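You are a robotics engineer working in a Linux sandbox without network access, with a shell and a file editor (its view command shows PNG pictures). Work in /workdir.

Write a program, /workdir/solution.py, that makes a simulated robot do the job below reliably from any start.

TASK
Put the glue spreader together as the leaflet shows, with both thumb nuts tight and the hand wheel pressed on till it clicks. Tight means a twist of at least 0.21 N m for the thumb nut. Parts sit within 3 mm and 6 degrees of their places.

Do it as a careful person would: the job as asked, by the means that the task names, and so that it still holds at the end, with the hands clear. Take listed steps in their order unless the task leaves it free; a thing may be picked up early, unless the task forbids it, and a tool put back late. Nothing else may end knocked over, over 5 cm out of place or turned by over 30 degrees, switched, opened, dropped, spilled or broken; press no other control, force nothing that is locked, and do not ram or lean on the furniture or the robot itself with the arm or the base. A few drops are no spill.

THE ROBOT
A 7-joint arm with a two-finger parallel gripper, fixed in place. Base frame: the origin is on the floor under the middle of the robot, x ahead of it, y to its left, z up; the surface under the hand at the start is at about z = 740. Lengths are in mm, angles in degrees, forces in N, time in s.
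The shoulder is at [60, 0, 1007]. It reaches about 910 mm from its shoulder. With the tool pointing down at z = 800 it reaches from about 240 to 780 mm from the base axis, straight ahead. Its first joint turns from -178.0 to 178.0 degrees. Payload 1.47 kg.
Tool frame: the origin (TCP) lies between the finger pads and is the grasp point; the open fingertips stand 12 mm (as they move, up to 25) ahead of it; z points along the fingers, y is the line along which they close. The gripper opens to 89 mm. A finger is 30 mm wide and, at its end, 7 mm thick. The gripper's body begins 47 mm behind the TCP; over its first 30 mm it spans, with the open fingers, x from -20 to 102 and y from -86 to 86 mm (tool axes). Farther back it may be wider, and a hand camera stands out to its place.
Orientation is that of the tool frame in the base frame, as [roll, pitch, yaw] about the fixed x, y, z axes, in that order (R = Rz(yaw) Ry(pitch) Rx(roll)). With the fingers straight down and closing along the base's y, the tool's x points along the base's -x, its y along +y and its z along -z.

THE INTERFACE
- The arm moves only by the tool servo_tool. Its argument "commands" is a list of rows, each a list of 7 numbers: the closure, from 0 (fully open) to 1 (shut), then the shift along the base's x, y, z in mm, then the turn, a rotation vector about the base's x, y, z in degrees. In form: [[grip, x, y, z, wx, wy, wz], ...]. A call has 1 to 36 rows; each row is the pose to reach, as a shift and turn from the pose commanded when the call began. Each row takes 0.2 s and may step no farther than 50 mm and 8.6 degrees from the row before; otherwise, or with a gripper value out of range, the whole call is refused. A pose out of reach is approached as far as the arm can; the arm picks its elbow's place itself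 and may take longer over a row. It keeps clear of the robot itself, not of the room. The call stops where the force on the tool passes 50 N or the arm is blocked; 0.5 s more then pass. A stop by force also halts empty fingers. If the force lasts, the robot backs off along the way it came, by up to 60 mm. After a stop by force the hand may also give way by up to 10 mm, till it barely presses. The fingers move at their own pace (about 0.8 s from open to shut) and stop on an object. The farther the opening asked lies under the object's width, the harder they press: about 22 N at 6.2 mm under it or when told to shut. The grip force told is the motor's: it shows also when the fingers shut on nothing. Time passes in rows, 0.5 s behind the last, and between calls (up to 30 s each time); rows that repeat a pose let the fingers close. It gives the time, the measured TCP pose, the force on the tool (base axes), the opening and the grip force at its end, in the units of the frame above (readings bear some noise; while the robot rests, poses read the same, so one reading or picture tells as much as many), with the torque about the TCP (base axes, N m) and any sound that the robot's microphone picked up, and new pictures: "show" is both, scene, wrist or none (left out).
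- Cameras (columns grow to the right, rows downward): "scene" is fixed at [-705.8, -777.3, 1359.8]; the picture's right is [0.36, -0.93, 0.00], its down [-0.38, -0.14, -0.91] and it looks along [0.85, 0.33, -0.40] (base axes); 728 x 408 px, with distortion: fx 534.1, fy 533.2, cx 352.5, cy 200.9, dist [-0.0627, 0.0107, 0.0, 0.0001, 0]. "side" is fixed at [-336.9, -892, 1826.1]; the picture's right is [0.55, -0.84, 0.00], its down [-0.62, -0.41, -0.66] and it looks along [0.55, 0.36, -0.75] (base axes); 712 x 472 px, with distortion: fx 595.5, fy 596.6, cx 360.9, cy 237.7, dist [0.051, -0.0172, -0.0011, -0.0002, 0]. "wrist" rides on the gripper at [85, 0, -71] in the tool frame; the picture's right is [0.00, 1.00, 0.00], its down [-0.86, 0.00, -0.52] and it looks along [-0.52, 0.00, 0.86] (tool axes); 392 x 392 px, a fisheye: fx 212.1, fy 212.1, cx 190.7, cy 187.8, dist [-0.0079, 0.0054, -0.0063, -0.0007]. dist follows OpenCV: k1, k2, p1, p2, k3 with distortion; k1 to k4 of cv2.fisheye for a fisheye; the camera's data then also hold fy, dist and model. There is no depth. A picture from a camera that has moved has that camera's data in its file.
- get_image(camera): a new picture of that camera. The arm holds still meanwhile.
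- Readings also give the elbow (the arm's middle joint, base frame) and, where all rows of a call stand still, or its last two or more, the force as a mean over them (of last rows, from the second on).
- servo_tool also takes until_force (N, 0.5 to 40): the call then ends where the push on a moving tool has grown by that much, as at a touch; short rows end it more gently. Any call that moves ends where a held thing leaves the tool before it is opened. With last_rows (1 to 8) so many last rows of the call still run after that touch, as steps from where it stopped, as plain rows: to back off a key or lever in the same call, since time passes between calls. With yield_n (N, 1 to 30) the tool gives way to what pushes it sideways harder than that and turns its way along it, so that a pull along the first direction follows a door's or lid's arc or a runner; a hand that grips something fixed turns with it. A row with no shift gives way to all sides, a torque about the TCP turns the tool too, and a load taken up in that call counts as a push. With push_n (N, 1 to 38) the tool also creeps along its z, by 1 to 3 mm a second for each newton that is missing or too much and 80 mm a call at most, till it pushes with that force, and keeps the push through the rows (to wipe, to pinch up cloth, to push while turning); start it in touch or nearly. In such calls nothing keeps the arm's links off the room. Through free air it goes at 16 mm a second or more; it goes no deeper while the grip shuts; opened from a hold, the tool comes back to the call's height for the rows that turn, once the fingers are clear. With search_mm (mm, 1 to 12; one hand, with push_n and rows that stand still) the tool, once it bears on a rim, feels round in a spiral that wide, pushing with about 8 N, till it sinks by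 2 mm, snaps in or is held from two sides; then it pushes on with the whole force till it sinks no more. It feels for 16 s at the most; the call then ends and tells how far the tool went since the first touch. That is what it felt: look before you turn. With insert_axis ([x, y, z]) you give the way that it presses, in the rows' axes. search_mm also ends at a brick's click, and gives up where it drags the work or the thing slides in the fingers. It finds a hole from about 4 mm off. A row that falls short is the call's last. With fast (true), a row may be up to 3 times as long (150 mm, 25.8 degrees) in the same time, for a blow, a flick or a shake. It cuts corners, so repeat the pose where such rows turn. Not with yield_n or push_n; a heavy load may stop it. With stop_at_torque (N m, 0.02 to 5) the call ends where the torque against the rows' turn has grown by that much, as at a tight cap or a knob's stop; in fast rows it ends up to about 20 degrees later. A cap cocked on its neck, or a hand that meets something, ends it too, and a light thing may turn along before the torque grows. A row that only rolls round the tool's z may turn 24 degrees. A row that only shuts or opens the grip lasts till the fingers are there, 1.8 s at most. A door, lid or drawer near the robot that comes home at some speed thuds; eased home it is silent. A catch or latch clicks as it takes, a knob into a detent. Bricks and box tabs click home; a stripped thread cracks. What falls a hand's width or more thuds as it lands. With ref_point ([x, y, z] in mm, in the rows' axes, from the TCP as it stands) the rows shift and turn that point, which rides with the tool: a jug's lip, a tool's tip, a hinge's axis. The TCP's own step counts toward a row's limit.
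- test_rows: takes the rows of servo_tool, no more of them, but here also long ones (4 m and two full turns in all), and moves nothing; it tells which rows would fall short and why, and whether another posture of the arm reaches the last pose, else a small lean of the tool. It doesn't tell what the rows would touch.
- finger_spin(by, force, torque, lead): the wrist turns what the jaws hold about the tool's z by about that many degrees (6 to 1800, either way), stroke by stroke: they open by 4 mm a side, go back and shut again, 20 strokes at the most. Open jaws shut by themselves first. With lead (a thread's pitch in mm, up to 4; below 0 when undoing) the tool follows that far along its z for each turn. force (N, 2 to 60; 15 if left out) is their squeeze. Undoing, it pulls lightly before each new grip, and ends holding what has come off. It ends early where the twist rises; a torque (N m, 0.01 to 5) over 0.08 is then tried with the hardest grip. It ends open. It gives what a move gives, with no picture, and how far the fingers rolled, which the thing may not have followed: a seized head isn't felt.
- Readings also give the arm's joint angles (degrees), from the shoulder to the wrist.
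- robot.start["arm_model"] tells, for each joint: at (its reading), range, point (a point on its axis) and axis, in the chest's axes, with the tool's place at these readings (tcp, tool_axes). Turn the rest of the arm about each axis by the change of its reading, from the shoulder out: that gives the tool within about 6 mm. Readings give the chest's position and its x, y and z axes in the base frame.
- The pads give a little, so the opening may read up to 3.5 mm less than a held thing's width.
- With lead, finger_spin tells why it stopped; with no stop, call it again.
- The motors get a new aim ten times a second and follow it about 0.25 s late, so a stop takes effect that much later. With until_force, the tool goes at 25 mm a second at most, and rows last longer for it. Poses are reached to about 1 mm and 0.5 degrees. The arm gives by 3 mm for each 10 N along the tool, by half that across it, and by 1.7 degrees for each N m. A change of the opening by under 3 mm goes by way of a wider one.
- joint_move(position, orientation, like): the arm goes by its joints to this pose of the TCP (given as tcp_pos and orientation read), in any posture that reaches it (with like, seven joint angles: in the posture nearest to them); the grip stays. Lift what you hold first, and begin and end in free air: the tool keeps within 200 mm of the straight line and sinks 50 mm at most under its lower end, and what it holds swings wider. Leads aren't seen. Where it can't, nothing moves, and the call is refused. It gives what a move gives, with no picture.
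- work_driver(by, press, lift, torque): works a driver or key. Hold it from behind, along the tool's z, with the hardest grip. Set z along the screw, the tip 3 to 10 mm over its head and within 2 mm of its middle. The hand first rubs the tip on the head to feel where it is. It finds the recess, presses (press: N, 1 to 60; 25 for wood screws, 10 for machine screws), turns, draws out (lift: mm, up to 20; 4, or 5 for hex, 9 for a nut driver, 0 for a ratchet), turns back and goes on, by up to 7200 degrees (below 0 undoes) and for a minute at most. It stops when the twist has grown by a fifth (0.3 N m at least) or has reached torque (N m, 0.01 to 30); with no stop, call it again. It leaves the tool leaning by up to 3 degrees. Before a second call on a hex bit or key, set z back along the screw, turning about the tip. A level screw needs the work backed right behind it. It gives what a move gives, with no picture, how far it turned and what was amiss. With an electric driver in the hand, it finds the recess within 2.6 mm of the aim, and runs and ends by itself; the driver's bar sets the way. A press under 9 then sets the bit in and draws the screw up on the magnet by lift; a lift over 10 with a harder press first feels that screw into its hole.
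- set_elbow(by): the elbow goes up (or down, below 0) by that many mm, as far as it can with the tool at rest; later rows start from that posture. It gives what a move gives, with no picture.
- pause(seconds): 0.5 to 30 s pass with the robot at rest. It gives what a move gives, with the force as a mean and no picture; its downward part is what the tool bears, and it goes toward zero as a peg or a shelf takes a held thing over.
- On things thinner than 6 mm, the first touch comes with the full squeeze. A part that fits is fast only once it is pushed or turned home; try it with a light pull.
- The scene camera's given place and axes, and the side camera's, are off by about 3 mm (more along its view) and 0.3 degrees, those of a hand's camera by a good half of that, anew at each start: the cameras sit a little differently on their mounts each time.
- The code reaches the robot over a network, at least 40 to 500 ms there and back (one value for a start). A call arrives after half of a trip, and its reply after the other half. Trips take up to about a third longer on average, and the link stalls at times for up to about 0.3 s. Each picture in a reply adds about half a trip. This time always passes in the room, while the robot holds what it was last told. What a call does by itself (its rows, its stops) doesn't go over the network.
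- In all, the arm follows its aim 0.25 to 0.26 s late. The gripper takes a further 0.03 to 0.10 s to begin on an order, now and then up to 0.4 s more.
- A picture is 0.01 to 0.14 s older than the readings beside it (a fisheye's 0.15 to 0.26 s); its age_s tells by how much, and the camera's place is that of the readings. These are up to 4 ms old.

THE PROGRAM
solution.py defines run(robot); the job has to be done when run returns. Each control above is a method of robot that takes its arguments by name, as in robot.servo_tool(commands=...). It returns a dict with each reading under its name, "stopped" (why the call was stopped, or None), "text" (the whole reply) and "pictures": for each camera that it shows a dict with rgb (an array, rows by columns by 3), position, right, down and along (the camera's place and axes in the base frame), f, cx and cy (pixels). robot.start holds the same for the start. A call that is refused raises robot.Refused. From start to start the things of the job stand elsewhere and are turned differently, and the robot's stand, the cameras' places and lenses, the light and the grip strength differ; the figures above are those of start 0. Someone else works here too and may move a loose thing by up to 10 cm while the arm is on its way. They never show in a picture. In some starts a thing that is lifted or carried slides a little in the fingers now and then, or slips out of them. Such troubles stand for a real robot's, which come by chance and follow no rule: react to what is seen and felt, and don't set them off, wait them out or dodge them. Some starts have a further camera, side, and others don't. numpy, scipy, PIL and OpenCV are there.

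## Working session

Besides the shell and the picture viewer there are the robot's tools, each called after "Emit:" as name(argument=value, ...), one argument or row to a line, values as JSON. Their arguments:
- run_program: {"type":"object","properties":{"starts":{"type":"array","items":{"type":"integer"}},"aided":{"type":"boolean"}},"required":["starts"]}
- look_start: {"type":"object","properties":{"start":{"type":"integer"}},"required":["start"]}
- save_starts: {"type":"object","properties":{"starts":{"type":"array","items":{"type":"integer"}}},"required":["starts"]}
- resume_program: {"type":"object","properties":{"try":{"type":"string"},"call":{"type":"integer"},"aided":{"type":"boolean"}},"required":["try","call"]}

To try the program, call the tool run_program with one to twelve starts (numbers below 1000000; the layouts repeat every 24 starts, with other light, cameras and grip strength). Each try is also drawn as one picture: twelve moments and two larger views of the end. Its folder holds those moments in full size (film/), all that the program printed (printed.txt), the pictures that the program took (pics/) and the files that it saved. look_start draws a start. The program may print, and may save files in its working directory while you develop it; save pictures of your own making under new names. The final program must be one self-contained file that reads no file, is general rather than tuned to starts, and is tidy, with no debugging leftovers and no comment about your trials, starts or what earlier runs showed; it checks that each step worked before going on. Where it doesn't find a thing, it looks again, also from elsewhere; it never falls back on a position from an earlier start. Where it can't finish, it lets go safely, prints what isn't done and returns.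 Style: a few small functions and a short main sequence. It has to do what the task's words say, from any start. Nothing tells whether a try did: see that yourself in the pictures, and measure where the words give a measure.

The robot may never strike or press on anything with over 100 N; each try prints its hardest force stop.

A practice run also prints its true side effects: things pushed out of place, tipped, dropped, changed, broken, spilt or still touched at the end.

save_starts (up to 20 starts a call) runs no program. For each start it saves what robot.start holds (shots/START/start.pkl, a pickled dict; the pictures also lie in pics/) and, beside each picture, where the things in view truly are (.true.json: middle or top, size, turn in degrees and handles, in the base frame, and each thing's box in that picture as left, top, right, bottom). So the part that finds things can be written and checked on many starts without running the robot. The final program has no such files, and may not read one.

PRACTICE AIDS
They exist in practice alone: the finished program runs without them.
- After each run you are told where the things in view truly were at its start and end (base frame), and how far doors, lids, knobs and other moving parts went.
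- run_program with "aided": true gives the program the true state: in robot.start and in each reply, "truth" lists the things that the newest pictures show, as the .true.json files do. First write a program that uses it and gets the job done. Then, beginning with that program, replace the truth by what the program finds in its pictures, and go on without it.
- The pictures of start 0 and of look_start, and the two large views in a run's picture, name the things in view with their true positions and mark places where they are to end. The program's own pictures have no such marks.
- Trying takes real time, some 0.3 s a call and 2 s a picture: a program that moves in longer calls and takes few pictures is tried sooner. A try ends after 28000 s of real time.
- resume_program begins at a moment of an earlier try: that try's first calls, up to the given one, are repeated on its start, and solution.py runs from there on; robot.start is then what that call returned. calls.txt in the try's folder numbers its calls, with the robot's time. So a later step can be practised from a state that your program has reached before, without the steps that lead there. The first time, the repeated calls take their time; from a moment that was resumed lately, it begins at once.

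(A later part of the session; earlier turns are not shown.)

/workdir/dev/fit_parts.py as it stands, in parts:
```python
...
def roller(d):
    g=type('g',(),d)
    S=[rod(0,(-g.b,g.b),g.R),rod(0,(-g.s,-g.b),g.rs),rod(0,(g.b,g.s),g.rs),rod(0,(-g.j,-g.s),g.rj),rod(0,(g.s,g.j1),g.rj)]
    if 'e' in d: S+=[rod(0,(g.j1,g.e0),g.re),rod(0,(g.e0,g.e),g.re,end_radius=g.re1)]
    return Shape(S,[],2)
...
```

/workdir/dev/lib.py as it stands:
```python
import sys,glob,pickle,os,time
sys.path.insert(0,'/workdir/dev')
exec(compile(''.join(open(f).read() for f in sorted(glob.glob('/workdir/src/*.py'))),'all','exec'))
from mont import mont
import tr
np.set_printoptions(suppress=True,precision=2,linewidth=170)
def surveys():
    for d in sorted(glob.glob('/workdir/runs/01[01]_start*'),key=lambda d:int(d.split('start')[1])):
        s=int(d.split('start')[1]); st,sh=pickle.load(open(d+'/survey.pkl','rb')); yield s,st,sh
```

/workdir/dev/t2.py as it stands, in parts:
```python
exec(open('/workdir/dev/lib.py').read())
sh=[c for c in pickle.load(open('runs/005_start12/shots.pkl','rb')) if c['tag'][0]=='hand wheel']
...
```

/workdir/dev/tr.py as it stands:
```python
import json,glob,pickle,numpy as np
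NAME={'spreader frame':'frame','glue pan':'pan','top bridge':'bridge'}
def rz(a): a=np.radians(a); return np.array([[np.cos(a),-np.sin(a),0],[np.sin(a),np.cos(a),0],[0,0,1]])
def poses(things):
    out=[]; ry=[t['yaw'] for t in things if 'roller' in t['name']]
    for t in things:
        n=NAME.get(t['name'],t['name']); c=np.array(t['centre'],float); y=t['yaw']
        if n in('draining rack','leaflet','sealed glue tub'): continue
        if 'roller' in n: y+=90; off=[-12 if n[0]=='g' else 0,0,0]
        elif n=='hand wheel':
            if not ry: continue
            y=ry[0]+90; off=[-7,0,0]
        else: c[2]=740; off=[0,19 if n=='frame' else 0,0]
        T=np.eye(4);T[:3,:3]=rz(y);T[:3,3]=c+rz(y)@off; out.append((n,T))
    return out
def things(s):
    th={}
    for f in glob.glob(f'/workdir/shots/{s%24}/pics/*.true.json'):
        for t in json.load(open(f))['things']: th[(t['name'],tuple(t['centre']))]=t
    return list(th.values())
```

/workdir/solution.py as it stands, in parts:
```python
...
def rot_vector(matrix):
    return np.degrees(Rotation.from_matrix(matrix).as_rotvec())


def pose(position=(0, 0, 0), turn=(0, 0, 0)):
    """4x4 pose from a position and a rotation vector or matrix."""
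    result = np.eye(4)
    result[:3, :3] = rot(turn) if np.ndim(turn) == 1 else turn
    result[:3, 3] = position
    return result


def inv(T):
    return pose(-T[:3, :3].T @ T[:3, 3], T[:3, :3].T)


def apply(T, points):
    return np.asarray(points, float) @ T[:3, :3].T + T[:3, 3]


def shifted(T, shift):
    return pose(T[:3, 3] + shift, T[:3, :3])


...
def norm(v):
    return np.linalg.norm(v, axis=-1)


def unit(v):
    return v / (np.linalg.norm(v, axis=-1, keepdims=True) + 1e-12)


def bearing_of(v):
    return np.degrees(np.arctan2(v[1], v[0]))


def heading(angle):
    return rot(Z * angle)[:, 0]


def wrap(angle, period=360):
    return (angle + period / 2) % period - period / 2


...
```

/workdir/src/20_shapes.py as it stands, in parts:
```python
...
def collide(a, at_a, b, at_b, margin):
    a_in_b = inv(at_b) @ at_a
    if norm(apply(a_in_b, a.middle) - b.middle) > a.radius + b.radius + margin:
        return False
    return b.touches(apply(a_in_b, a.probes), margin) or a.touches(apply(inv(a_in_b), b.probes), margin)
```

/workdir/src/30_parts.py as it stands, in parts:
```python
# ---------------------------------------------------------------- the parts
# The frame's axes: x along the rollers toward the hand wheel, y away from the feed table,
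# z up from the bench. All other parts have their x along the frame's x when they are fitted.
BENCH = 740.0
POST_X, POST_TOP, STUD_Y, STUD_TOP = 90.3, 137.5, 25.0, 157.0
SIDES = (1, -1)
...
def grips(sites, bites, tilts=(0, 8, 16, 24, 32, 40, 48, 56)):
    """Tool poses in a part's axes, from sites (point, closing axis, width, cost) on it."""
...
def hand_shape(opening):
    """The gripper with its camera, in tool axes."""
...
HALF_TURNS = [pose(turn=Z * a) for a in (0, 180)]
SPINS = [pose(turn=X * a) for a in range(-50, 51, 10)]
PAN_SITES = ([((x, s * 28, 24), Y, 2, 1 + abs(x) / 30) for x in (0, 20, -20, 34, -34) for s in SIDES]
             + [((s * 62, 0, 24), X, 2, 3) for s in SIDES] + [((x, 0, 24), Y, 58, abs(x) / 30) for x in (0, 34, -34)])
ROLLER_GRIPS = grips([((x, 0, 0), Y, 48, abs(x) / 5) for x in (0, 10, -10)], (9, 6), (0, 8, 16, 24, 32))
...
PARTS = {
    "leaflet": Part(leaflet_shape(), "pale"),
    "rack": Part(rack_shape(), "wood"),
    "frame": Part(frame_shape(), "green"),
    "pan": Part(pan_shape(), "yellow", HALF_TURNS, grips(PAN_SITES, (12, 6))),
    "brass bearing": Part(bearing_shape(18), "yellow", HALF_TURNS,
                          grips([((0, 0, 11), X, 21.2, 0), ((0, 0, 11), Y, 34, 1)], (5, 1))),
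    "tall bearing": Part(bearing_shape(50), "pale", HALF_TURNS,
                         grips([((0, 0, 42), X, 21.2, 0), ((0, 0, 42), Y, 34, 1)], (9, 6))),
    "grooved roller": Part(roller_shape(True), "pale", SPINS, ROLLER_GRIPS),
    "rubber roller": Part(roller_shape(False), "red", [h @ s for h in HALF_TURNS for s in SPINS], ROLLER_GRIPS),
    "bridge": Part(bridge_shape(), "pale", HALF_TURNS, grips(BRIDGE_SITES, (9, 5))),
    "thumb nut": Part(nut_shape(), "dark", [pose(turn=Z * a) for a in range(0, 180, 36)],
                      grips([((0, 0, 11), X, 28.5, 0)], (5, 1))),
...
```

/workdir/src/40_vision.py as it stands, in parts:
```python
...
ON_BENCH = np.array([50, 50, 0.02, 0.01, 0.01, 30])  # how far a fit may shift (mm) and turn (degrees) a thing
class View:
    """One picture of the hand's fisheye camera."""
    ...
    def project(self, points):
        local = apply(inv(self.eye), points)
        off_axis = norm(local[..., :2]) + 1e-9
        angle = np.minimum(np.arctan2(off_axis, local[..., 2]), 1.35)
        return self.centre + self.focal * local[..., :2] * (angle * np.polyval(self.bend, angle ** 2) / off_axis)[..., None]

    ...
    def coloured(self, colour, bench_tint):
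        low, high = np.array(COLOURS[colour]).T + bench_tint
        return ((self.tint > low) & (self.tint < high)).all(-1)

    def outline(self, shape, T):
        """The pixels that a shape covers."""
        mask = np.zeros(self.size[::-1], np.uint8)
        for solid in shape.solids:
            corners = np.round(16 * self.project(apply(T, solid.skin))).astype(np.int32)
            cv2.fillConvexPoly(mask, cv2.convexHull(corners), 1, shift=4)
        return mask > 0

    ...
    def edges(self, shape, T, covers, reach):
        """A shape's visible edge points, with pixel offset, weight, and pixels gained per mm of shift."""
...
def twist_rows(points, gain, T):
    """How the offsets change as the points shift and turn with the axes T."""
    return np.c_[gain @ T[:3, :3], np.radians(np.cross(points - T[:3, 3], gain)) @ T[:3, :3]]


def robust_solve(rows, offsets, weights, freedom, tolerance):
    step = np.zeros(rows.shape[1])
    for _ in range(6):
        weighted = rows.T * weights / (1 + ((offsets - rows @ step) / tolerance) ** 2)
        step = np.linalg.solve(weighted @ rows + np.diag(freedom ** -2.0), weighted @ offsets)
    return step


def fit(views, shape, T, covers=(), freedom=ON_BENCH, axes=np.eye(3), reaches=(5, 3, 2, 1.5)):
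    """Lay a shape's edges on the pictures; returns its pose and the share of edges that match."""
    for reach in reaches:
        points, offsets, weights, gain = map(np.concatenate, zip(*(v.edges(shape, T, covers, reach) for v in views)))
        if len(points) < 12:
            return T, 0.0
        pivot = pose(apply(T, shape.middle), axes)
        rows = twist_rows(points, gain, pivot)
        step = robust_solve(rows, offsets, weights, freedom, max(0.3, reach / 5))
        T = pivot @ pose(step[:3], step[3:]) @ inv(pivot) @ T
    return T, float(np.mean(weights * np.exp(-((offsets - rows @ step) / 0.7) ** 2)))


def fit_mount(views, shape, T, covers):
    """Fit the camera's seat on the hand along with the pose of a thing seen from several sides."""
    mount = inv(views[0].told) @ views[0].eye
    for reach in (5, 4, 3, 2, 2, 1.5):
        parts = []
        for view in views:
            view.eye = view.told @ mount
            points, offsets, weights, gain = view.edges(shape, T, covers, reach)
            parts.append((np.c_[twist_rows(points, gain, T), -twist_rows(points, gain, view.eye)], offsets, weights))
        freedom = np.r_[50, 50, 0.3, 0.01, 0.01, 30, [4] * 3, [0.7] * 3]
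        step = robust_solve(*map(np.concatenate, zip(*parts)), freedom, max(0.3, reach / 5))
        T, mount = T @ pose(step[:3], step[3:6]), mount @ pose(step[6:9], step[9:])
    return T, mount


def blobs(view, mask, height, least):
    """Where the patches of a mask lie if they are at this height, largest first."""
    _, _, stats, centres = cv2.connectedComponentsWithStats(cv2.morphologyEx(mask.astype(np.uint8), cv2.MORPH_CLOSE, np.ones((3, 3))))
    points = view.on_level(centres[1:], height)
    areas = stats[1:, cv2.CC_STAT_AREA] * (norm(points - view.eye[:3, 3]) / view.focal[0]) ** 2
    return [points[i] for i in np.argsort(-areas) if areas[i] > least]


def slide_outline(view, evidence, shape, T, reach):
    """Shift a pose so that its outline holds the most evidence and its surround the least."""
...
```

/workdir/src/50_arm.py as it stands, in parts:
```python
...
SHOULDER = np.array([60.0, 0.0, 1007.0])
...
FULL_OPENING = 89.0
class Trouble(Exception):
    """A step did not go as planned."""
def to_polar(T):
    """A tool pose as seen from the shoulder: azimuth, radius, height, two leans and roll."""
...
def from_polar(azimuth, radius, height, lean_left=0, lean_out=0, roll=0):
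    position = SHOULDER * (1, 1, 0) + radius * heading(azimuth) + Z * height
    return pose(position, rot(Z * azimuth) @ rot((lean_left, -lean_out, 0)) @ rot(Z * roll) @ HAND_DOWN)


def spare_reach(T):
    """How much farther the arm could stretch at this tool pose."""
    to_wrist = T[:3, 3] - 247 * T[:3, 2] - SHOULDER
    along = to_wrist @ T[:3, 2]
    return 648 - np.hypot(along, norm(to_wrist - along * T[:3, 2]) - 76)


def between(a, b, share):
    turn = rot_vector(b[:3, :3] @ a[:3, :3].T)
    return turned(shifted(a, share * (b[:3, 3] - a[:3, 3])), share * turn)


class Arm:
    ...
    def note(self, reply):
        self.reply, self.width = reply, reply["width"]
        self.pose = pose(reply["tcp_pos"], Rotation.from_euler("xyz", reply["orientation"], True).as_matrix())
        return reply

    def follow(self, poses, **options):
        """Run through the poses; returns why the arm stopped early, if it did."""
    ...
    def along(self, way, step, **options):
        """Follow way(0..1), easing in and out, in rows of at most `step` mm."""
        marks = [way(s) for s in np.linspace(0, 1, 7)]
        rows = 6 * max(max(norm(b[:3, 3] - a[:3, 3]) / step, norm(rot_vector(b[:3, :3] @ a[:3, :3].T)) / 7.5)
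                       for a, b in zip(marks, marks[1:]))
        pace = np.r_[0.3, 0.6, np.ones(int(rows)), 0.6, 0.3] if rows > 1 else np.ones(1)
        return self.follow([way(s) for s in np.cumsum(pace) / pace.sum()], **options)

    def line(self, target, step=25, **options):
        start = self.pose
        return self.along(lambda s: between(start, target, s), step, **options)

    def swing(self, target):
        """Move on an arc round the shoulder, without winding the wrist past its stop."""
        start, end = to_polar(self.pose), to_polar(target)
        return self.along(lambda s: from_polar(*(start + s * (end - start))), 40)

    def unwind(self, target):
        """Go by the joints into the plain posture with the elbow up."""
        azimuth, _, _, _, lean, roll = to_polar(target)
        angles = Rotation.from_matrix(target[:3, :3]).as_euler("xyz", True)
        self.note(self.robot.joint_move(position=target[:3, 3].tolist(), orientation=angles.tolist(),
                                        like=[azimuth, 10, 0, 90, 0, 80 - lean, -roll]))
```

```bash
cd /workdir && python3 - <<'E'
p='/workdir/src/30_parts.py'; s=open(p).read()
s=s.replace("for x in (0, 20, -20, 34, -34) for s in SIDES]","for x in (0, 38, -38) for s in SIDES]").replace("abs(x) / 30) for x in (0, 34, -34)])","abs(x) / 30) for x in (0, 38, -38)])")
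s=s.replace("grips(PAN_SITES, (12, 6))","grips(PAN_SITES, (0, -2), (0, 3, 12, 24, 32, 40, 48, 56))")
open(p,'w').write(s)
p='/workdir/src/50_arm.py'; s=open(p).read()
a=s.index("    def swing(self"); b=s.index("    def unwind")
s=s[:a]+'''    def swing(self, target):
        """Move on an arc round the shoulder, without winding the wrist past its stop."""
        start, end = to_polar(self.pose), to_polar(target)
        if abs(start[5]) > 120 and start[5] * self.reply["joint angles"][6] > 0:
            start[5] -= 360 * np.sign(start[5])
        if abs(end[5]) > 174 and end[5] * start[5] < 0:
            end[5] -= 360 * np.sign(end[5])
        return self.along(lambda s: from_polar(*(start + s * (end - start))), 40)

    def settle(self, target, tolerance=0.35):
        """Ask for a pose again till the arm is that near to it."""
        for _ in range(8):
            if norm((target - self.pose)[:3, 3]) < tolerance or self.follow([target]):
                break

    def set_opening(self, opening):
        self.closure = float(np.clip(1 - opening / FULL_OPENING, 0, 1))
        self.follow([self.pose])

'''+s[b:]
open(p,'w').write(s)
p='/workdir/src/40_vision.py'; s=open(p).read()
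a=s.index("def robust_solve"); b=s.index("def fit_mount")
s=s[:a]+'''def robust_solve(rows, offsets, weights, freedom, tolerance, so_far=0):
    """The step that best explains the offsets, given how free each unknown is and how far it has gone."""
    step, weights = np.zeros(rows.shape[1]), weights * min(1, 150 / (weights.sum() + 1))
    for _ in range(6):
        weighted = rows.T * weights / (1 + ((offsets - rows @ step) / tolerance) ** 2)
        step = np.linalg.solve(weighted @ rows + np.diag(freedom ** -2.0), weighted @ offsets - so_far / freedom ** 2)
    return step


def fit(views, shape, T, covers=(), freedom=ON_BENCH, axes=np.eye(3), reaches=(5, 3, 2, 1.5)):
    """Lay a shape's edges on the pictures; returns its pose and the share of edges that match."""
    so_far = np.zeros(6)
    for reach in reaches:
        points, offsets, weights, gain = map(np.concatenate, zip(*(v.edges(shape, T, covers, reach) for v in views)))
        if len(points) < 12:
            return T, 0.0
        pivot = pose(apply(T, shape.middle), axes)
        rows = twist_rows(points, gain, pivot)
        step = robust_solve(rows, offsets, weights, freedom, max(0.3, reach / 5), so_far)
        T, so_far = pivot @ pose(step[:3], step[3:]) @ inv(pivot) @ T, so_far + step
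    return T, float(np.mean(weights * np.exp(-((offsets - rows @ step) / 0.7) ** 2)))


'''+s[b:]
s=s.replace("freedom = np.r_[50, 50, 0.3, 0.01, 0.01, 30, [4] * 3, [0.7] * 3]","freedom = np.r_[50, 50, 0.01, 0.01, 0.01, 30, [10] * 3, [2] * 3]")
open(p,'w').write(s)
E
cat > src/45_find.py <<'E'
def agreement(views, masks, shape, T):
    """How well a pose's outlines match the views' colour masks (1: shown, 0: not, -1: hidden)."""
    counts = np.zeros((2, 2))
    for view, mask in zip(views, masks):
        inside = view.outline(shape, T)
        surround = (cv2.dilate(inside.astype(np.uint8), np.ones((9, 9))) > 0) & ~inside
        counts += [[(mask[zone] > 0).sum(), (mask[zone] >= 0).sum()] for zone in (inside, surround)]
    shares = counts[:, 0] / (counts[:, 1] + 20)
    return shares[0] - 0.7 * shares[1]


def search(views, masks, shape, rests, covers, allowed):
    """Every pose in which the pictures may show a shape, as (score, pose), the best first."""
    found, tried, sides = [], [], np.sort(2 * shape.half)
    seeds = [(norm(view.project(point) - view.centre), point, view, mask) for view, mask in zip(views, masks)
             for point in blobs(view, mask > 0, apply(rests[0], shape.middle)[2], 0.07 * sides[1] * sides[2])]
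    for _, point, view, mask in sorted(seeds, key=lambda seed: seed[0]):
        if not allowed(point) or sum(weight for weight, p in tried if norm(p - point) < shape.radius) >= 3:
            continue
        reach = int(4 + 0.5 * shape.radius * view.focal[0] / norm(point - view.eye[:3, 3]))
        evidence = np.where(mask < 0, 0.3, mask).astype(np.float32)
        starts = [shifted(rest, (point - apply(rest, shape.middle)) * (1, 1, 0)) for rest in rests]
        tries = sorted((slide_outline(view, evidence, shape, T, reach) for T in starts), key=lambda t: -t[1])
        best = 0
        for T, rough in tries[:4]:
            if rough > max(0.3, tries[0][1] - 0.12):
                T, _ = slide_outline(view, evidence, shape, T, reach // 2)
                nearest = sorted(views, key=lambda v: norm(v.project(point) - v.centre))[:3]
                T, match = fit(nearest, shape, T, covers, reaches=(7, 5, 3, 2, 1.5))
                found.append((match * agreement(views, masks, shape, T), T))
                best = max(best, found[-1][0])
        tried.append((3 if best > 0.3 else 1, point))
    return sorted(found, key=lambda f: -f[0])


E
cat > src/60_cell.py <<'E'


# ---------------------------------------------------------------- the work place

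CLEAR = BENCH + STUD_TOP + 28  # height at which hand and load pass over everything but the leaflet
NEAR = 630  # radius within which they pass the leaflet
IN_RACK = {"rubber roller": (0, 0, 39), "grooved roller": (0, -80, 39), "hand wheel": (-7, 84, 47)}
COUNTS = {"pan": 1, "bridge": 1, "tall bearing": 2, "brass bearing": 2, "thumb nut": 2}
IN_FINGERS = np.array([1.5, 0.3, 3, 0.3, 4, 0.3])  # how far a held part may have shifted and turned, in tool axes
GRID = np.dstack([*np.mgrid[-300:1100:10, -1100:1100:10], np.full((140, 220), BENCH)])


class Thing:
    def __init__(self, name, T):
        self.name, self.shape, self.pose, self.fitted = name, PARTS[name].shape, T, False

    @property
    def middle(self):
        return apply(self.pose, self.shape.middle)


def yaws(period, step, height=0):
    return [pose(Z * (BENCH + height), Z * yaw) for yaw in range(0, period, step)]


def pulled_in(T, radius):
    polar = to_polar(T)
    return shifted(T, -heading(polar[0]) * max(0, polar[1] - radius))


def above(T, load=None):
    """A tool pose raised till the hand and its load (corners in tool axes) are clear of the frame."""
    corners = hand_shape(21).corners if load is None else np.r_[hand_shape(21).corners, load]
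    T = shifted(T, Z * max(0, CLEAR - apply(T, corners)[:, 2].min()))
    while spare_reach(T) < 10:
        T = pulled_in(T, to_polar(T)[1] - 4)
    return T


class Cell:
    """The arm, and what is known of the things round it."""

    def __init__(self, robot):
        self.arm, self.things, self.mount = Arm(robot), [], np.eye(4)
        self.frame = self.held = self.in_hand = self.bench_tint = self.bench = None

    def named(self, name):
        return [thing for thing in self.things if thing.name == name]

    def covers(self, but=None):
        return [(thing.shape, thing.pose) for thing in self.things if thing is not but]

    def load(self):
        return None if self.held is None else apply(self.in_hand, self.held.shape.corners)

    def travel(self, target):
        """Rise, swing over everything and stop above the target."""
        arm, end = self.arm, above(target, self.load())
        start = above(arm.pose, self.load())
        for move, T in ((arm.line, start), (arm.line, pulled_in(start, NEAR)), (arm.swing, pulled_in(end, NEAR)), (arm.line, end)):
            if not np.allclose(T[:3], arm.pose[:3], atol=(0.03, 0.03, 0.03, 3)):
                self.expect_free(move(T))

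    def expect_free(self, stopped):
        if stopped:
            raise Trouble(f"the arm was stopped: {stopped}")

    def look(self):
        view = View(self.arm.robot.get_image(camera="wrist")["pictures"]["wrist"], self.arm.pose, self.arm.width)
        view.eye = view.told @ self.mount
        if self.held:
            self.held.pose = self.arm.pose @ self.in_hand
        return view

    def look_from(self, T):
        self.travel(T)
        return self.look()

    def mask(self, view, name, but=None):
        """Where a view shows this part's colour (1), shows another (0) or shows a known thing (-1)."""
        shown, hidden = view.coloured(PARTS[name].colour, self.bench_tint), ~view.open
        for thing in self.things:
            if thing is not but and thing.name != "rack":
                alike = thing.name == "leaflet" or PARTS[name].colour in ("pale", "dark", PARTS[thing.name].colour)
                hidden = hidden | view.outline(thing.shape, thing.pose) & (alike | ~shown)
        return np.where(hidden, -1, shown).astype(np.int8)

    def map_bench(self, views):
        """Learn the bench's colour and where it lies."""
        tints = np.concatenate([view.tint[view.open] for view in views])
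        self.bench_tint = np.median(tints[(tints[:, 0] > 0.2) & (abs(tints[:, 1] + 0.95) < 0.55)], 0)
        wood = np.zeros(GRID.shape[:2], np.uint8)
        for view in views:
            seen = (view.coloured("wood", self.bench_tint) & view.open).astype(np.uint8)
            wood |= cv2.remap(seen, view.project(GRID).astype(np.float32), None, cv2.INTER_NEAREST)
        patches, _ = cv2.findContours(cv2.erode(wood, np.ones((3, 3))), cv2.RETR_EXTERNAL, cv2.CHAIN_APPROX_SIMPLE)
        columns, rows = cv2.convexHull(max(patches, key=cv2.contourArea))[:, 0].T
        self.bench = GRID[rows, columns, :2].astype(np.float32)

    def on_bench(self, point, margin=0):
        return cv2.pointPolygonTest(self.bench, tuple(map(float, point[:2])), True) > margin

    def find(self, name, views, rests, count=1, least=0.15):
        """Search the views till so many things of this name are known."""
        if len(self.named(name)) < count:
            shape, masks = PARTS[name].shape, [self.mask(view, name) for view in views]
            reach = 200 if name == "leaflet" else 0
            allowed = lambda p: self.on_bench(p, -reach) and 150 < norm((p - SHOULDER)[:2]) < 950 + reach
            for score, T in search(views, masks, shape, rests, self.covers(), allowed):
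                free = not any(collide(shape, T, *cover, -3) or norm(apply(T, shape.middle) - apply(cover[1], cover[0].middle)) < 12
                               for cover in self.covers())
                if score > least and free and len(self.named(name)) < count:
                    self.things.append(Thing(name, T))
        return len(self.named(name)) == count

    def find_rack(self, views):
        """The red roller gives the rack's place; which way round it stands shows in the other roller."""
        if not self.named("rack") and self.find("rubber roller", views, yaws(180, 12, 39)):
            rubber, shape = self.named("rubber roller")[0], PARTS["grooved roller"].shape
            masks = [self.mask(view, "grooved roller") for view in views]
            racks = [shifted(rubber.pose @ twin, -39 * Z) for twin in HALF_TURNS]
            rack = max(racks, key=lambda T: agreement(views, masks, shape, T @ pose(IN_RACK["grooved roller"])))
            self.things.remove(rubber)
            self.things += [Thing("rack", rack), *(Thing(name, rack @ pose(at)) for name, at in IN_RACK.items())]
            for thing in self.things[:-5:-1]:
                thing.pose, _ = fit(views, thing.shape, thing.pose, self.covers(thing))
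        return bool(self.named("rack"))

    def take_stock(self, views):
        """Find whatever is not known yet; tells whether all is known now."""
        facing = round(to_polar(self.frame.pose)[0]) - 90
        self.find("leaflet", views, [pose(Z * BENCH, Z * (facing + turn)) for turn in range(-72, 73, 12)], least=0.1)
        return all([self.find_rack(views), *(self.find(name, views, yaws(*((36, 18) if "nut" in name else (180, 12))), count)
                                             for name, count in COUNTS.items())])

    def move_frame(self, T):
        for thing in [t for t in self.things if t.fitted]:
            thing.pose = T @ inv(self.frame.pose) @ thing.pose
        self.frame.pose = T

    def measure_frame(self, view):
        T, match = fit([view], self.frame.shape, self.frame.pose, self.covers(self.frame), reaches=(7, 4, 2, 1.5))
        if match < 0.2:
            raise Trouble("the frame is not where it was")
        self.move_frame(T)

    def measure(self, thing, view):
        T, match = fit([view], thing.shape, thing.pose, self.covers(thing), reaches=(7, 4, 3, 2, 1.5))
        if match * agreement([view], [self.mask(view, thing.name, thing)], thing.shape, T) < 0.12:
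            raise Trouble(f"the {thing.name} is not where it was")
        thing.pose = T

    def measure_held(self, view):
        thing, axes = self.held, self.arm.pose[:3, :3]
        thing.pose, match = fit([view], thing.shape, thing.pose, (), IN_FINGERS, axes, (8, 5, 3, 2, 1.5))
        if match < 0.15:
            raise Trouble(f"the {thing.name} has shifted in the fingers")
        self.in_hand = inv(self.arm.pose) @ thing.pose


E
cat > src/70_plan.py <<'E'
# ---------------------------------------------------------------- planning

Plan = namedtuple("Plan", "tool width goal")  # the tool in the part's axes, the part's width there, its last pose
ROOM_TO_GRIP, ROOM_TO_RELEASE = 12, 8


def backed_off(T, distance=45):
    return T @ pose(-Z * distance)


def strain(T):
    """How awkward a tool pose is for the arm."""
    _, radius, _, *leans, roll = to_polar(T)
    spare = spare_reach(T)
    if spare < 8 or radius < 200:
        return np.inf
    return (norm(leans) / 20) ** 2 + (roll / 130) ** 4 + 8 / spare


def blocked(shape, poses, obstacles, margin):
    floor = min(apply(T, shape.corners)[:, 2].min() for T in poses)
    return floor < BENCH + min(margin, 1.5) or any(
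        collide(shape, T, thing.shape, thing.pose, 15 if thing.name == "leaflet" else margin) for T in poses for thing in obstacles)


def trail(*poses):
    """Poses along straight moves."""
    return [between(a, b, s) for a, b in zip(poses, poses[1:])
            for s in np.linspace(0, 1, 2 + int(norm((b - a)[:3, 3]) / 14))]


def station_is_free(others, thing, at, tool, width, opening, way):
    """Whether the hand can come to a part at this pose, and leave with it along `way`."""
    T, part = at @ tool, Thing(thing.name, at)
    back, out = backed_off(T), shifted(T, way)
    if min(spare_reach(back), spare_reach(out)) < 6:
        return False
    shut, opened = hand_shape(round(width)), hand_shape(round(opening))
    if blocked(shut, [T], others, 1.5) or blocked(opened, [T], others, 2) or blocked(opened, trail(T, back), [part], 1):
        return False
    empty, loaded = above(back), above(out, apply(inv(tool), thing.shape.corners))
    return not (blocked(opened, trail(T, back, empty, pulled_in(empty, NEAR)), others, 2)
                or blocked(shut, trail(T, out, loaded, pulled_in(loaded, NEAR)), others, 1.5)
                or blocked(thing.shape, [P @ inv(tool) for P in trail(out, loaded, pulled_in(loaded, NEAR))], others, 1))


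def way_out(cell, thing):
    """The first move of a part that is taken up."""
    on_peg = thing.name == "hand wheel" and thing.middle[2] > BENCH + 40
    return 27 * thing.pose[:3, 0] if on_peg else 25 * Z


def plan_move(cell, thing, goals, way_in):
    """The easiest free grip that takes a thing to one of the goals, given as (pose, cost)."""
    others, part, options = [t for t in cell.things if t is not thing], PARTS[thing.name], []
    picks = {(g, t): strain(thing.pose @ twin @ grip.tool) for g, grip in enumerate(part.grips) for t, twin in enumerate(part.twins)}
    for k, (goal, cost) in enumerate(goals):
        places = [cost + grip.cost + strain(goal @ grip.tool) for grip in part.grips]
        options += [(pick + places[g], k, g, t) for (g, t), pick in picks.items()]

    @functools.cache
    def can_pick(g, t):
        tool, width = part.twins[t] @ part.grips[g].tool, part.grips[g].width
        return station_is_free(others, thing, thing.pose, tool, width, width + ROOM_TO_GRIP, way_out(cell, thing))

    @functools.cache
    def can_place(k, g):
        tool, width, _ = part.grips[g]
        return station_is_free(others, thing, goals[k][0], tool, width, width + ROOM_TO_RELEASE, way_in(goals[k][0]))

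    for _, k, g, t in sorted(option for option in options if option[0] < np.inf):
        if can_place(k, g) and can_pick(g, t):
            return Plan(part.twins[t] @ part.grips[g].tool, part.grips[g].width, goals[k][0] @ inv(part.twins[t]))
    return None


E
cat > src/80_job.py <<'E'
# ---------------------------------------------------------------- the job

Step = namedtuple("Step", "name seat entry drops", defaults=[(0,)])  # entry: from the seat to where the part is just clear
STEPS = [Step("pan", (0, 0, 12), (0, 0, 12)),
         *(Step("brass bearing", (s * POST_X, 0, 40), (0, 0, 102), (32, 38, 44)) for s in SIDES),
         Step("grooved roller", (0, 0, 58), (0, 0, 92)),
         *(Step("tall bearing", (s * POST_X, 0, 58), (0, 0, 84)) for s in SIDES),
         Step("rubber roller", (0, 0, 108), (0, 0, 42)),
         Step("bridge", (0, 0, 115.5), (0, 0, 27)),
         *(Step("thumb nut", (s * POST_X, s * STUD_Y, 145.5), (0, 0, 16)) for s in SIDES),
         Step("hand wheel", (122, 0, 58), (23, 0, 0))]
SURVEY = [(-26, 430, 15), (-26, 560, 35), (4, 560, 35), (4, 430, 15), (34, 430, 15), (34, 560, 35)]


def look_round(cell, azimuth):
    return [cell.look_from(from_polar(azimuth + side, radius, 1020, 0, lean)) for side, radius, lean in SURVEY]


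def find_frame(cell):
    start = to_polar(cell.arm.pose)[0]
    cell.arm.unwind(from_polar(start, 430, 1030, 0, 22))
    views = []
    for turn in (0, -35, 35, -70, 70):
        views.append(cell.look_from(from_polar(np.clip(start + turn, -100, 100), 430, 1030, 0, 22)))
        cell.map_bench(views)
        if cell.find("frame", views, yaws(360, 12), least=0.18):
            cell.frame = cell.things[0]
            return
    raise Trouble("the frame is not to be seen")


def survey(cell):
    find_frame(cell)
    frame = cell.frame
    azimuth, radius = to_polar(frame.pose)[:2]
    views = look_round(cell, azimuth)
    close = [cell.look_from(from_polar(azimuth, radius, CLEAR + 25, 0, 0, roll)) for roll in (130, 45, -45, -130)]
    cell.map_bench(views)
    frame.pose, _ = fit(close, frame.shape, frame.pose, reaches=(9, 6))
    frame.pose, cell.mount = fit_mount(views + close, frame.shape, frame.pose, [])
    if not cell.take_stock(views):
        raise Trouble("some parts are not to be seen")


def pick(cell, thing, plan):
    arm = cell.arm
    cell.travel(backed_off(thing.pose @ plan.tool))
    cell.measure(thing, cell.look())
    arm.set_opening(plan.width + ROOM_TO_GRIP)
    cell.expect_free(arm.line(backed_off(thing.pose @ plan.tool)))
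    cell.measure(thing, cell.look())
    cell.expect_free(arm.line(thing.pose @ plan.tool, 5, until_force=8))
    arm.settle(thing.pose @ plan.tool, 0.6)
    way, in_hand = way_out(cell, thing), inv(arm.pose) @ thing.pose
    arm.set_opening(0)
    if not -4.5 < arm.width - plan.width < 3:
        raise Trouble(f"the fingers did not close on the {thing.name}")
    cell.held, cell.in_hand = thing, shifted(in_hand, Y * (inv(plan.tool) - in_hand)[1, 3])
    cell.expect_free(arm.line(shifted(arm.pose, way), 5))
    cell.measure_held(cell.look())


def feel_in(cell, goal, outward, slack):
    """Push the held part to its goal; where it catches, draw back a little and try beside."""
    arm, across = cell.arm, np.linalg.svd([outward])[2][1:]
    for radius, angle in [(0, 0), (0, 0), *itertools.product((0.7, 1.4, 2.1), (0, 180, 90, 270, 45, 225, 135, 315))]:
        target = shifted(goal @ inv(cell.in_hand), radius * heading(angle)[:2] @ across)
        arm.settle(shifted(target, outward * (outward @ (arm.pose - target)[:3, 3])))
        arm.line(target, 1.5, until_force=6)
        left = outward @ (arm.pose - target)[:3, 3]
        if left < slack:
            return
        arm.line(shifted(target, outward * (left + 2)))
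    raise Trouble(f"the {cell.held.name} does not go in")


def release(cell, width):
    arm, thing = cell.arm, cell.held
    thing.pose, cell.held = arm.pose @ cell.in_hand, None
    arm.set_opening(width + ROOM_TO_RELEASE)
    cell.expect_free(arm.line(backed_off(arm.pose), 8))


def tighten(cell):
    for _ in range(6):
        reply = cell.arm.note(cell.arm.robot.finger_spin(by=1080, force=15, torque=0.3, lead=1.25))
        if reply["stopped"]:
            break
    cell.arm.closure = 1 - cell.arm.width / FULL_OPENING


def press_on(cell, goal, outward):
    cell.arm.line(shifted(goal @ inv(cell.in_hand), -5 * outward), 0.7, until_force=30)


def fit_part(cell, step):
    frame, arm = cell.frame, cell.arm
    thing = min((t for t in cell.named(step.name) if not t.fitted), key=lambda t: norm((t.middle - SHOULDER)[:2]))
    entry = np.add(step.seat, step.entry)
    goals = [(frame.pose @ pose(step.seat + Z * drop), drop / 10) for drop in step.drops]
    plan = plan_move(cell, thing, goals, lambda goal: apply(frame.pose, entry) - goal[:3, 3])
    if not plan:
        raise Trouble(f"no grip for the {step.name}")
    goal = inv(frame.pose) @ plan.goal
    pick(cell, thing, plan)
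    ready = lambda: frame.pose @ pose(entry, goal[:3, :3]) @ inv(cell.in_hand)
    cell.travel(ready())
    for _ in range(2):
        view = cell.look()
        cell.measure_held(view)
        cell.measure_frame(view)
        cell.expect_free(arm.line(ready(), 12))
    outward = frame.pose[:3, :3] @ unit(np.array(step.entry))
    if step.name == "thumb nut":
        feel_in(cell, frame.pose @ goal, outward, 12.5)
        tighten(cell)
    elif step.name == "hand wheel":
        feel_in(cell, frame.pose @ goal, outward, 12)
        press_on(cell, frame.pose @ goal, outward)
    else:
        feel_in(cell, frame.pose @ goal, outward, 2.5)
    release(cell, plan.width)
    thing.pose, thing.fitted = frame.pose @ pose(step.seat, goal[:3, :3]), True
    cell.measure_frame(cell.look())


def run(robot):
    cell = Cell(robot)
    survey(cell)
    for step in STEPS:
        fit_part(cell, step)
    cell.travel(cell.arm.pose)
E
cat > dev/hook.py <<'E'


# ======== development hook (not part of the final program)
import pickle as _pk, time as _tm, traceback as _tb
np.set_printoptions(suppress=True,precision=2,linewidth=200)
_LOG=open(globals().get('_LOGNAME','log.txt'),'w',buffering=1); _TAPE=[]
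def dbg(*a): print(*a,file=_LOG)
def _pack(r):
    r=dict(r); r['pictures']={k:{**p,'rgb':cv2.imencode('.png',p['rgb'])[1]} for k,p in (r.get('pictures') or {}).items()}; return r
class _Rec:
    def __init__(s,r): s.r=r; s.start=r.start; s.Refused=r.Refused; _TAPE.append(('start',{},_pack(r.start)))
    def __getattr__(s,n):
        def f(**k):
            r=getattr(s.r,n)(**k); _TAPE.append((n,k,_pack(r)))
            if n!='get_image':
                o={a:b for a,b in k.items() if a not in('commands','position','orientation','like')}
                extra=[l for l in r['text'].split('\n') if l.split(':')[0] not in('t','tcp_pos','orientation','contact_force','ft_torque','width','grip_force','joint angles','elbow','chest position','chest axes')]
                c=k.get('commands')
                dbg(f"   #{len(_TAPE)-1} t={r['t']:.0f} {n[:5]}",(f"{len(c)}r g{c[-1][0]:.2f} d{np.round(c[-1][1:4],1).tolist()}" if c else ''),o or '','->',r['tcp_pos'],'F',r['contact_force'],'w',r['width'],*extra)
            else: dbg(f"   #{len(_TAPE)-1} picture")
            return r
        return f
_fit=fit
def fit(views,shape,T,*a,**k):
    U,m=_fit(views,shape,T,*a,**k)
    who=__import__('sys')._getframe(1).f_code.co_name
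    if who!='search':
        D=inv(T)@U; n=[n for n,p in PARTS.items() if p.shape is shape]
        dbg(f'  fit[{who}]',n,'match %.2f'%m,'moved',D[:3,3],rot_vector(D[:3,:3]),'at',U[:3,3],'%.1f'%bearing_of(U[:3,0]))
    return U,m
def _wrap(name,after=None):
    g=globals().get(name)
    if g is None: return
    def f(*a,**k):
        t=_tm.process_time(); dbg('>>',name,*[x if not isinstance(x,Thing) else x.name for x in a[1:] if isinstance(x,(Thing,Step,str,int,float))])
        r=g(*a,**k)
        if after: after(r,*a)
        if _tm.process_time()-t>3: dbg('<<',name,'%.1fs'%(_tm.process_time()-t))
        return r
    globals()[name]=f
def _plan(r,cell,thing,*a):
    if r: dbg('  plan tool',r.tool[:3,3],'x',r.tool[:3,0],'w',r.width,'pick',to_polar(thing.pose@r.tool).round(),'place',to_polar(r.goal@r.tool).round())
    else: dbg('  no plan')
def _stock(r,cell,*a):
    dbg('mount',cell.mount[:3,3],rot_vector(cell.mount[:3,:3]))
    for t in cell.things: dbg('  ',t.name,t.pose[:3,3].round(1),round(bearing_of(t.pose[:3,0]),1))
_wrap('plan_move',_plan); _wrap('survey',_stock)
for _n in('fit_part','pick','feel_in','release','tighten','press_on','park','recover','draw_frame','check_seat'): _wrap(_n)
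_run=run
def run(robot):
    try: _run(_Rec(robot))
    except Exception: 
        dbg(_tb.format_exc()); print(_tb.format_exc()[-500:])
    finally: _pk.dump(_TAPE,open(globals().get('_TAPENAME','tape.pkl'),'wb'))
E
cat > dev/replay.py <<'E'
import sys,glob,pickle,cv2,numpy as np
def load(run):
    tape=pickle.load(open(f'/workdir/runs/{run}/tape.pkl','rb'))
    for n,k,r in tape:
        for p in r['pictures'].values(): p['rgb']=cv2.imdecode(p['rgb'],1)
    return tape
class End(BaseException): pass
class Replay:
    class Refused(Exception): pass
    def __init__(s,tape,stop=None): s.tape=tape; s.start=tape[0][2]; s.i=0; s.stop=stop or len(tape)
    def __getattr__(s,n):
        def f(**k):
            s.i+=1
            if s.i>=s.stop or s.tape[s.i][0]!=n: raise End(f'tape ends at {s.i}')
            return s.tape[s.i][2]
        return f
if __name__=='__main__':
    _LOGNAME='/workdir/dev/replay.txt'; _TAPENAME='/dev/null'
    open('/workdir/dev/all.py','w').write(''.join(open(f).read() for f in sorted(glob.glob('/workdir/src/*.py'))+['/workdir/dev/hook.py']))
    exec(compile(open('/workdir/dev/all.py').read(),'/workdir/dev/all.py','exec'))
    try: run(Replay(load(sys.argv[1]),int(sys.argv[2]) if sys.argv[2:] else None))
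    except End as e: print(e)
E
cat > build.sh <<'E'
#!/bin/bash
cd /workdir
if [ "$1" = final ]; then cat src/*.py > solution.py; else cat src/*.py dev/hook.py > solution.py; fi
python3 -m py_compile solution.py && rm -rf __pycache__ && wc -l solution.py
E
chmod +x build.sh; ./build.sh
cat > dev/t.py <<'E'
exec(open('/workdir/dev/lib.py').read())
sel=[int(a) for a in sys.argv[1:]]
class R: pass
for s,st,sh in surveys():
    if s not in sel: continue
    t0=time.time(); r=R(); r.start=st; cell=Cell(r)
    vs=[View(c,c['tool'],c['width']) for c in sh]
    cell.map_bench(vs); cell.find('frame',vs,yaws(360,12)); cell.frame=cell.things[0]
    ok=cell.take_stock(vs); truth=tr.poses(tr.things(s)); txt=[]
    for t in cell.things:
        tt=[U for m,U in truth if m==t.name]; T=t.pose
        if tt:
            U=min(tt,key=lambda U:norm((U-T)[:3,3])); per=36 if 'nut' in t.name else 360 if t.name in('frame','grooved roller','hand wheel') else 180
            txt.append('%s %.1f/%.1f'%(t.name[:4],norm((U-T)[:3,3]),wrap(bearing_of(T[:3,0])-bearing_of(U[:3,0]),per)))
        else: txt.append('%s %s %.0f'%(t.name[:4],to_polar(T)[:2].round(),bearing_of(T[:3,0])))
    print(s,ok,'%.0fs'%(time.time()-t0),*txt,flush=True)
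    pickle.dump([(t.name,t.pose) for t in cell.things]+[cell.bench],open(f'/workdir/dev/cell{s}.pkl','wb'))
E
export OMP_NUM_THREADS=1 OPENBLAS_NUM_THREADS=1; python3 dev/t.py 0 1 2 4 6 8 11 & python3 dev/t.py 12 15 16 19 21 22; wait
```

```text
1017 solution.py
0 True 16s fram 0.8/0.4 leaf [-38. 879.] -126 rack [-74. 607.] -123 rubb 0.9/0.0 groo 1.6/-0.1 hand 1.6/-0.7 pan 2.2/-0.1 brid 1.2/0.2 tall 1.7/-1.9 tall 1.0/-1.1 bras 0.9/1.8 bras 0.6/-1.2 thum 1.4/7.2 thum 2.1/-6.8
1 True 12s fram 0.4/-0.1 leaf [  41. 1034.] -126 rack [  2. 714.] -46 rubb 1.0/0.8 groo 0.8/0.8 hand 1.2/0.7 pan 1.2/0.1 brid 1.5/0.0 tall 1.9/1.8 tall 1.8/1.0 bras 456.0/68.2 bras 7.6/0.2 thum 1.6/12.9 thum 1.2/-4.7
12 True 33s fram 1.3/-0.5 leaf [ 17. 767.] -103 rack [-11. 429.] -76 rubb 0.4/0.4 groo 1.3/0.5 hand 0.7/-0.1 pan 3.1/0.5 brid 1.5/0.3 tall 1.0/-0.8 tall 1.5/-0.1 bras 3.4/-3.8 bras 0.7/0.8 thum 1.3/-10.2 thum 1.3/4.3
2 True 17s fram 3.2/-0.3 leaf [ -9. 763.] -85 rack [-50. 706.] -123 rubb 3.7/-0.1 groo 2.8/-0.2 hand 3.0/1.0 pan 3.4/-0.1 brid 0.6/-0.5 tall 0.5/-1.7 tall 1.1/1.6 bras 2.0/-0.7 bras 1.5/2.8 thum 2.1/-11.1 thum 2.2/6.2
15 True 17s fram 0.5/0.3 leaf [ -7. 799.] -85 rack [-30. 628.] -64 rubb 1.1/0.0 groo 1.2/-0.0 hand 1.5/-0.4 pan 2.0/0.0 brid 2.1/0.5 tall 1.5/0.5 tall 1.3/-0.4 bras 1.4/0.1 bras 1.3/0.2 thum 1.7/1.8 thum 1.8/-12.0
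4 True 18s fram 0.4/0.2 leaf [ -1. 809.] -90 rack [-31. 482.] -57 rubb 1.0/1.0 groo 1.8/0.5 hand 0.8/-1.2 pan 2.3/0.5 brid 0.6/-0.4 tall 1.2/1.9 tall 1.1/2.4 bras 0.5/0.2 bras 0.6/1.8 thum 1.1/-7.5 thum 1.3/11.5
16 True 13s fram 2.1/-0.2 leaf [-60. 858.] -138 rack [-77. 702.] -109 rubb 2.3/-0.2 groo 1.8/-0.3 hand 3.2/-0.1 pan 2.9/-1.1 brid 2.8/-0.0 tall 2.9/-2.5 tall 2.6/-0.3 bras 2.4/-0.1 bras 1.7/-1.2 thum 2.0/-3.7 thum 1.5/-14.3
6 True 37s fram 0.9/-0.8 leaf [  4. 819.] -90 rack [-15. 609.] -57 rubb 0.5/-0.4 groo 1.3/-0.4 hand 2.3/-0.4 pan 2.2/0.4 brid 0.7/-0.4 tall 2.4/-2.5 tall 2.4/0.0 bras 0.9/-0.1 bras 2.0/-0.3 thum 2.2/7.0 thum 1.6/7.1
19 True 36s fram 0.8/-0.2 leaf [ 54. 867.] 0 rack [-21. 591.] -86 rubb 1.4/0.3 groo 1.7/0.3 hand 1.4/1.8 pan 1.3/0.6 brid 1.5/-0.6 tall 1.4/-0.9 tall 1.1/0.2 bras 1.7/-0.4 bras 1.8/0.4 thum 2.6/-2.9 thum 0.7/-5.0
21 True 21s fram 0.5/0.2 leaf [-21. 769.] -89 rack [-54. 770.] -113 rubb 1.1/0.3 groo 1.0/0.3 hand 0.8/0.1 pan 1.5/0.0 brid 0.6/-0.3 tall 0.9/-1.0 tall 1.0/-0.3 bras 1.0/0.2 bras 0.8/-0.2 thum 0.2/2.6 thum 1.6/-3.7
8 True 34s fram 2.4/0.1 leaf [ 16. 802.] -90 rack [-27. 529.] -83 rubb 3.3/-0.2 groo 3.5/-0.2 hand 1.6/-0.1 pan 2.4/1.0 brid 2.2/-0.1 tall 2.3/-0.4 tall 2.2/0.5 bras 4.4/0.8 bras 1.5/-0.3 thum 2.2/11.2 thum 3.2/7.4
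22 True 27s fram 2.2/0.4 leaf [ -5. 769.] -78 rack [-30. 536.] -91 rubb 1.2/0.5 groo 0.9/0.5 hand 0.9/0.5 pan 1.3/0.7 brid 2.1/-0.2 tall 1.8/-0.2 tall 3.0/0.3 bras 2.0/-0.2 bras 2.1/-1.6 thum 1.5/-2.9 thum 1.4/1.1
11 True 24s fram 4.0/0.4 leaf [  3. 887.] -88 rack [-20. 639.] -82 rubb 3.6/0.1 groo 3.3/-0.1 hand 2.3/-0.5 pan 6.4/0.1 brid 3.4/0.2 tall 4.1/0.2 tall 2.8/1.4 bras 3.9/1.7 bras 4.8/0.3 thum 5.5/7.2 thum 5.0/-9.3
```

Emit:
run_program(
  starts=[15],
  aided=true,
)

```text
start 15: the program ran to its end; ended at 401 s after 246 calls; force stops 0; side effects: none; picture: runs/013_start15/film.png
truly, at the start (base frame, mm): spreader frame middle [622.0, -9.0, 819.0], turned -98.0 degrees; glue pan middle [481.0, 169.0, 756.0], turned -177.0 degrees; brass bearing middle [496.0, 464.0, 749.0], turned 17.0 degrees; tall bearing middle [301.0, 288.0, 765.0], turned 63.0 degrees; brass bearing middle [433.0, 495.0, 749.0], turned 103.0 degrees; tall bearing middle [446.0, 254.0, 765.0], turned -97.0 degrees; grooved roller middle [537.0, -358.0, 779.0], turned -154.0 degrees; rubber roller middle [604.0, -312.0, 779.0], turned -154.0 degrees; top bridge middle [725.0, 252.0, 755.0], turned -107.0 degrees; thumb nut middle [570.0, 424.0, 748.0], turned 158.0 degrees; thumb nut middle [586.0, 319.0, 748.0], turned 90.0 degrees; hand wheel middle [679.0, -275.0, 787.0], turned 133.0 degrees
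truly, at the end (base frame, mm): spreader frame middle [622.0, -9.0, 819.0], turned -98.0 degrees; glue pan middle [641.0, -12.0, 769.0], turned -98.0 degrees; brass bearing middle [653.0, 78.0, 789.0], turned -98.0 degrees; tall bearing middle [301.0, 288.0, 765.0], turned 63.0 degrees; brass bearing middle [629.0, -101.0, 789.0], turned 82.0 degrees; tall bearing middle [629.0, -101.0, 823.0], turned -97.0 degrees; grooved roller middle [640.0, -23.0, 798.0], turned 172.0 degrees; rubber roller middle [604.0, -312.0, 779.0], turned -154.0 degrees; top bridge middle [725.0, 252.0, 755.0], turned -107.0 degrees; thumb nut middle [570.0, 424.0, 748.0], turned 158.0 degrees; thumb nut middle [586.0, 319.0, 748.0], turned 90.0 degrees; hand wheel middle [679.0, -275.0, 787.0], turned 140.0 degrees
~~~~~~~~^^^^^^^^^^^^
  File "solution.py", line 999, in f
    r=g(*a,**k)
  File "solution.py", line 936, in fit_part
    pick(cell, thing, plan)
    ~~~~^^^^^^^^^^^^^^^^^^^
  File "solution.py", line 999, in f
    r=g(*a,**k)
  File "solution.py", line 879, in pick
    cell.measure(thing, cell.look())
    ~~~~~~~~~~~~^^^^^^^^^^^^^^^^^^^^
  File "solution.py", line 745, in measure
    raise Trouble(f"the {thing.name} is not where it was")
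<run_path>.Trouble: the tall bearing is not where it was
```

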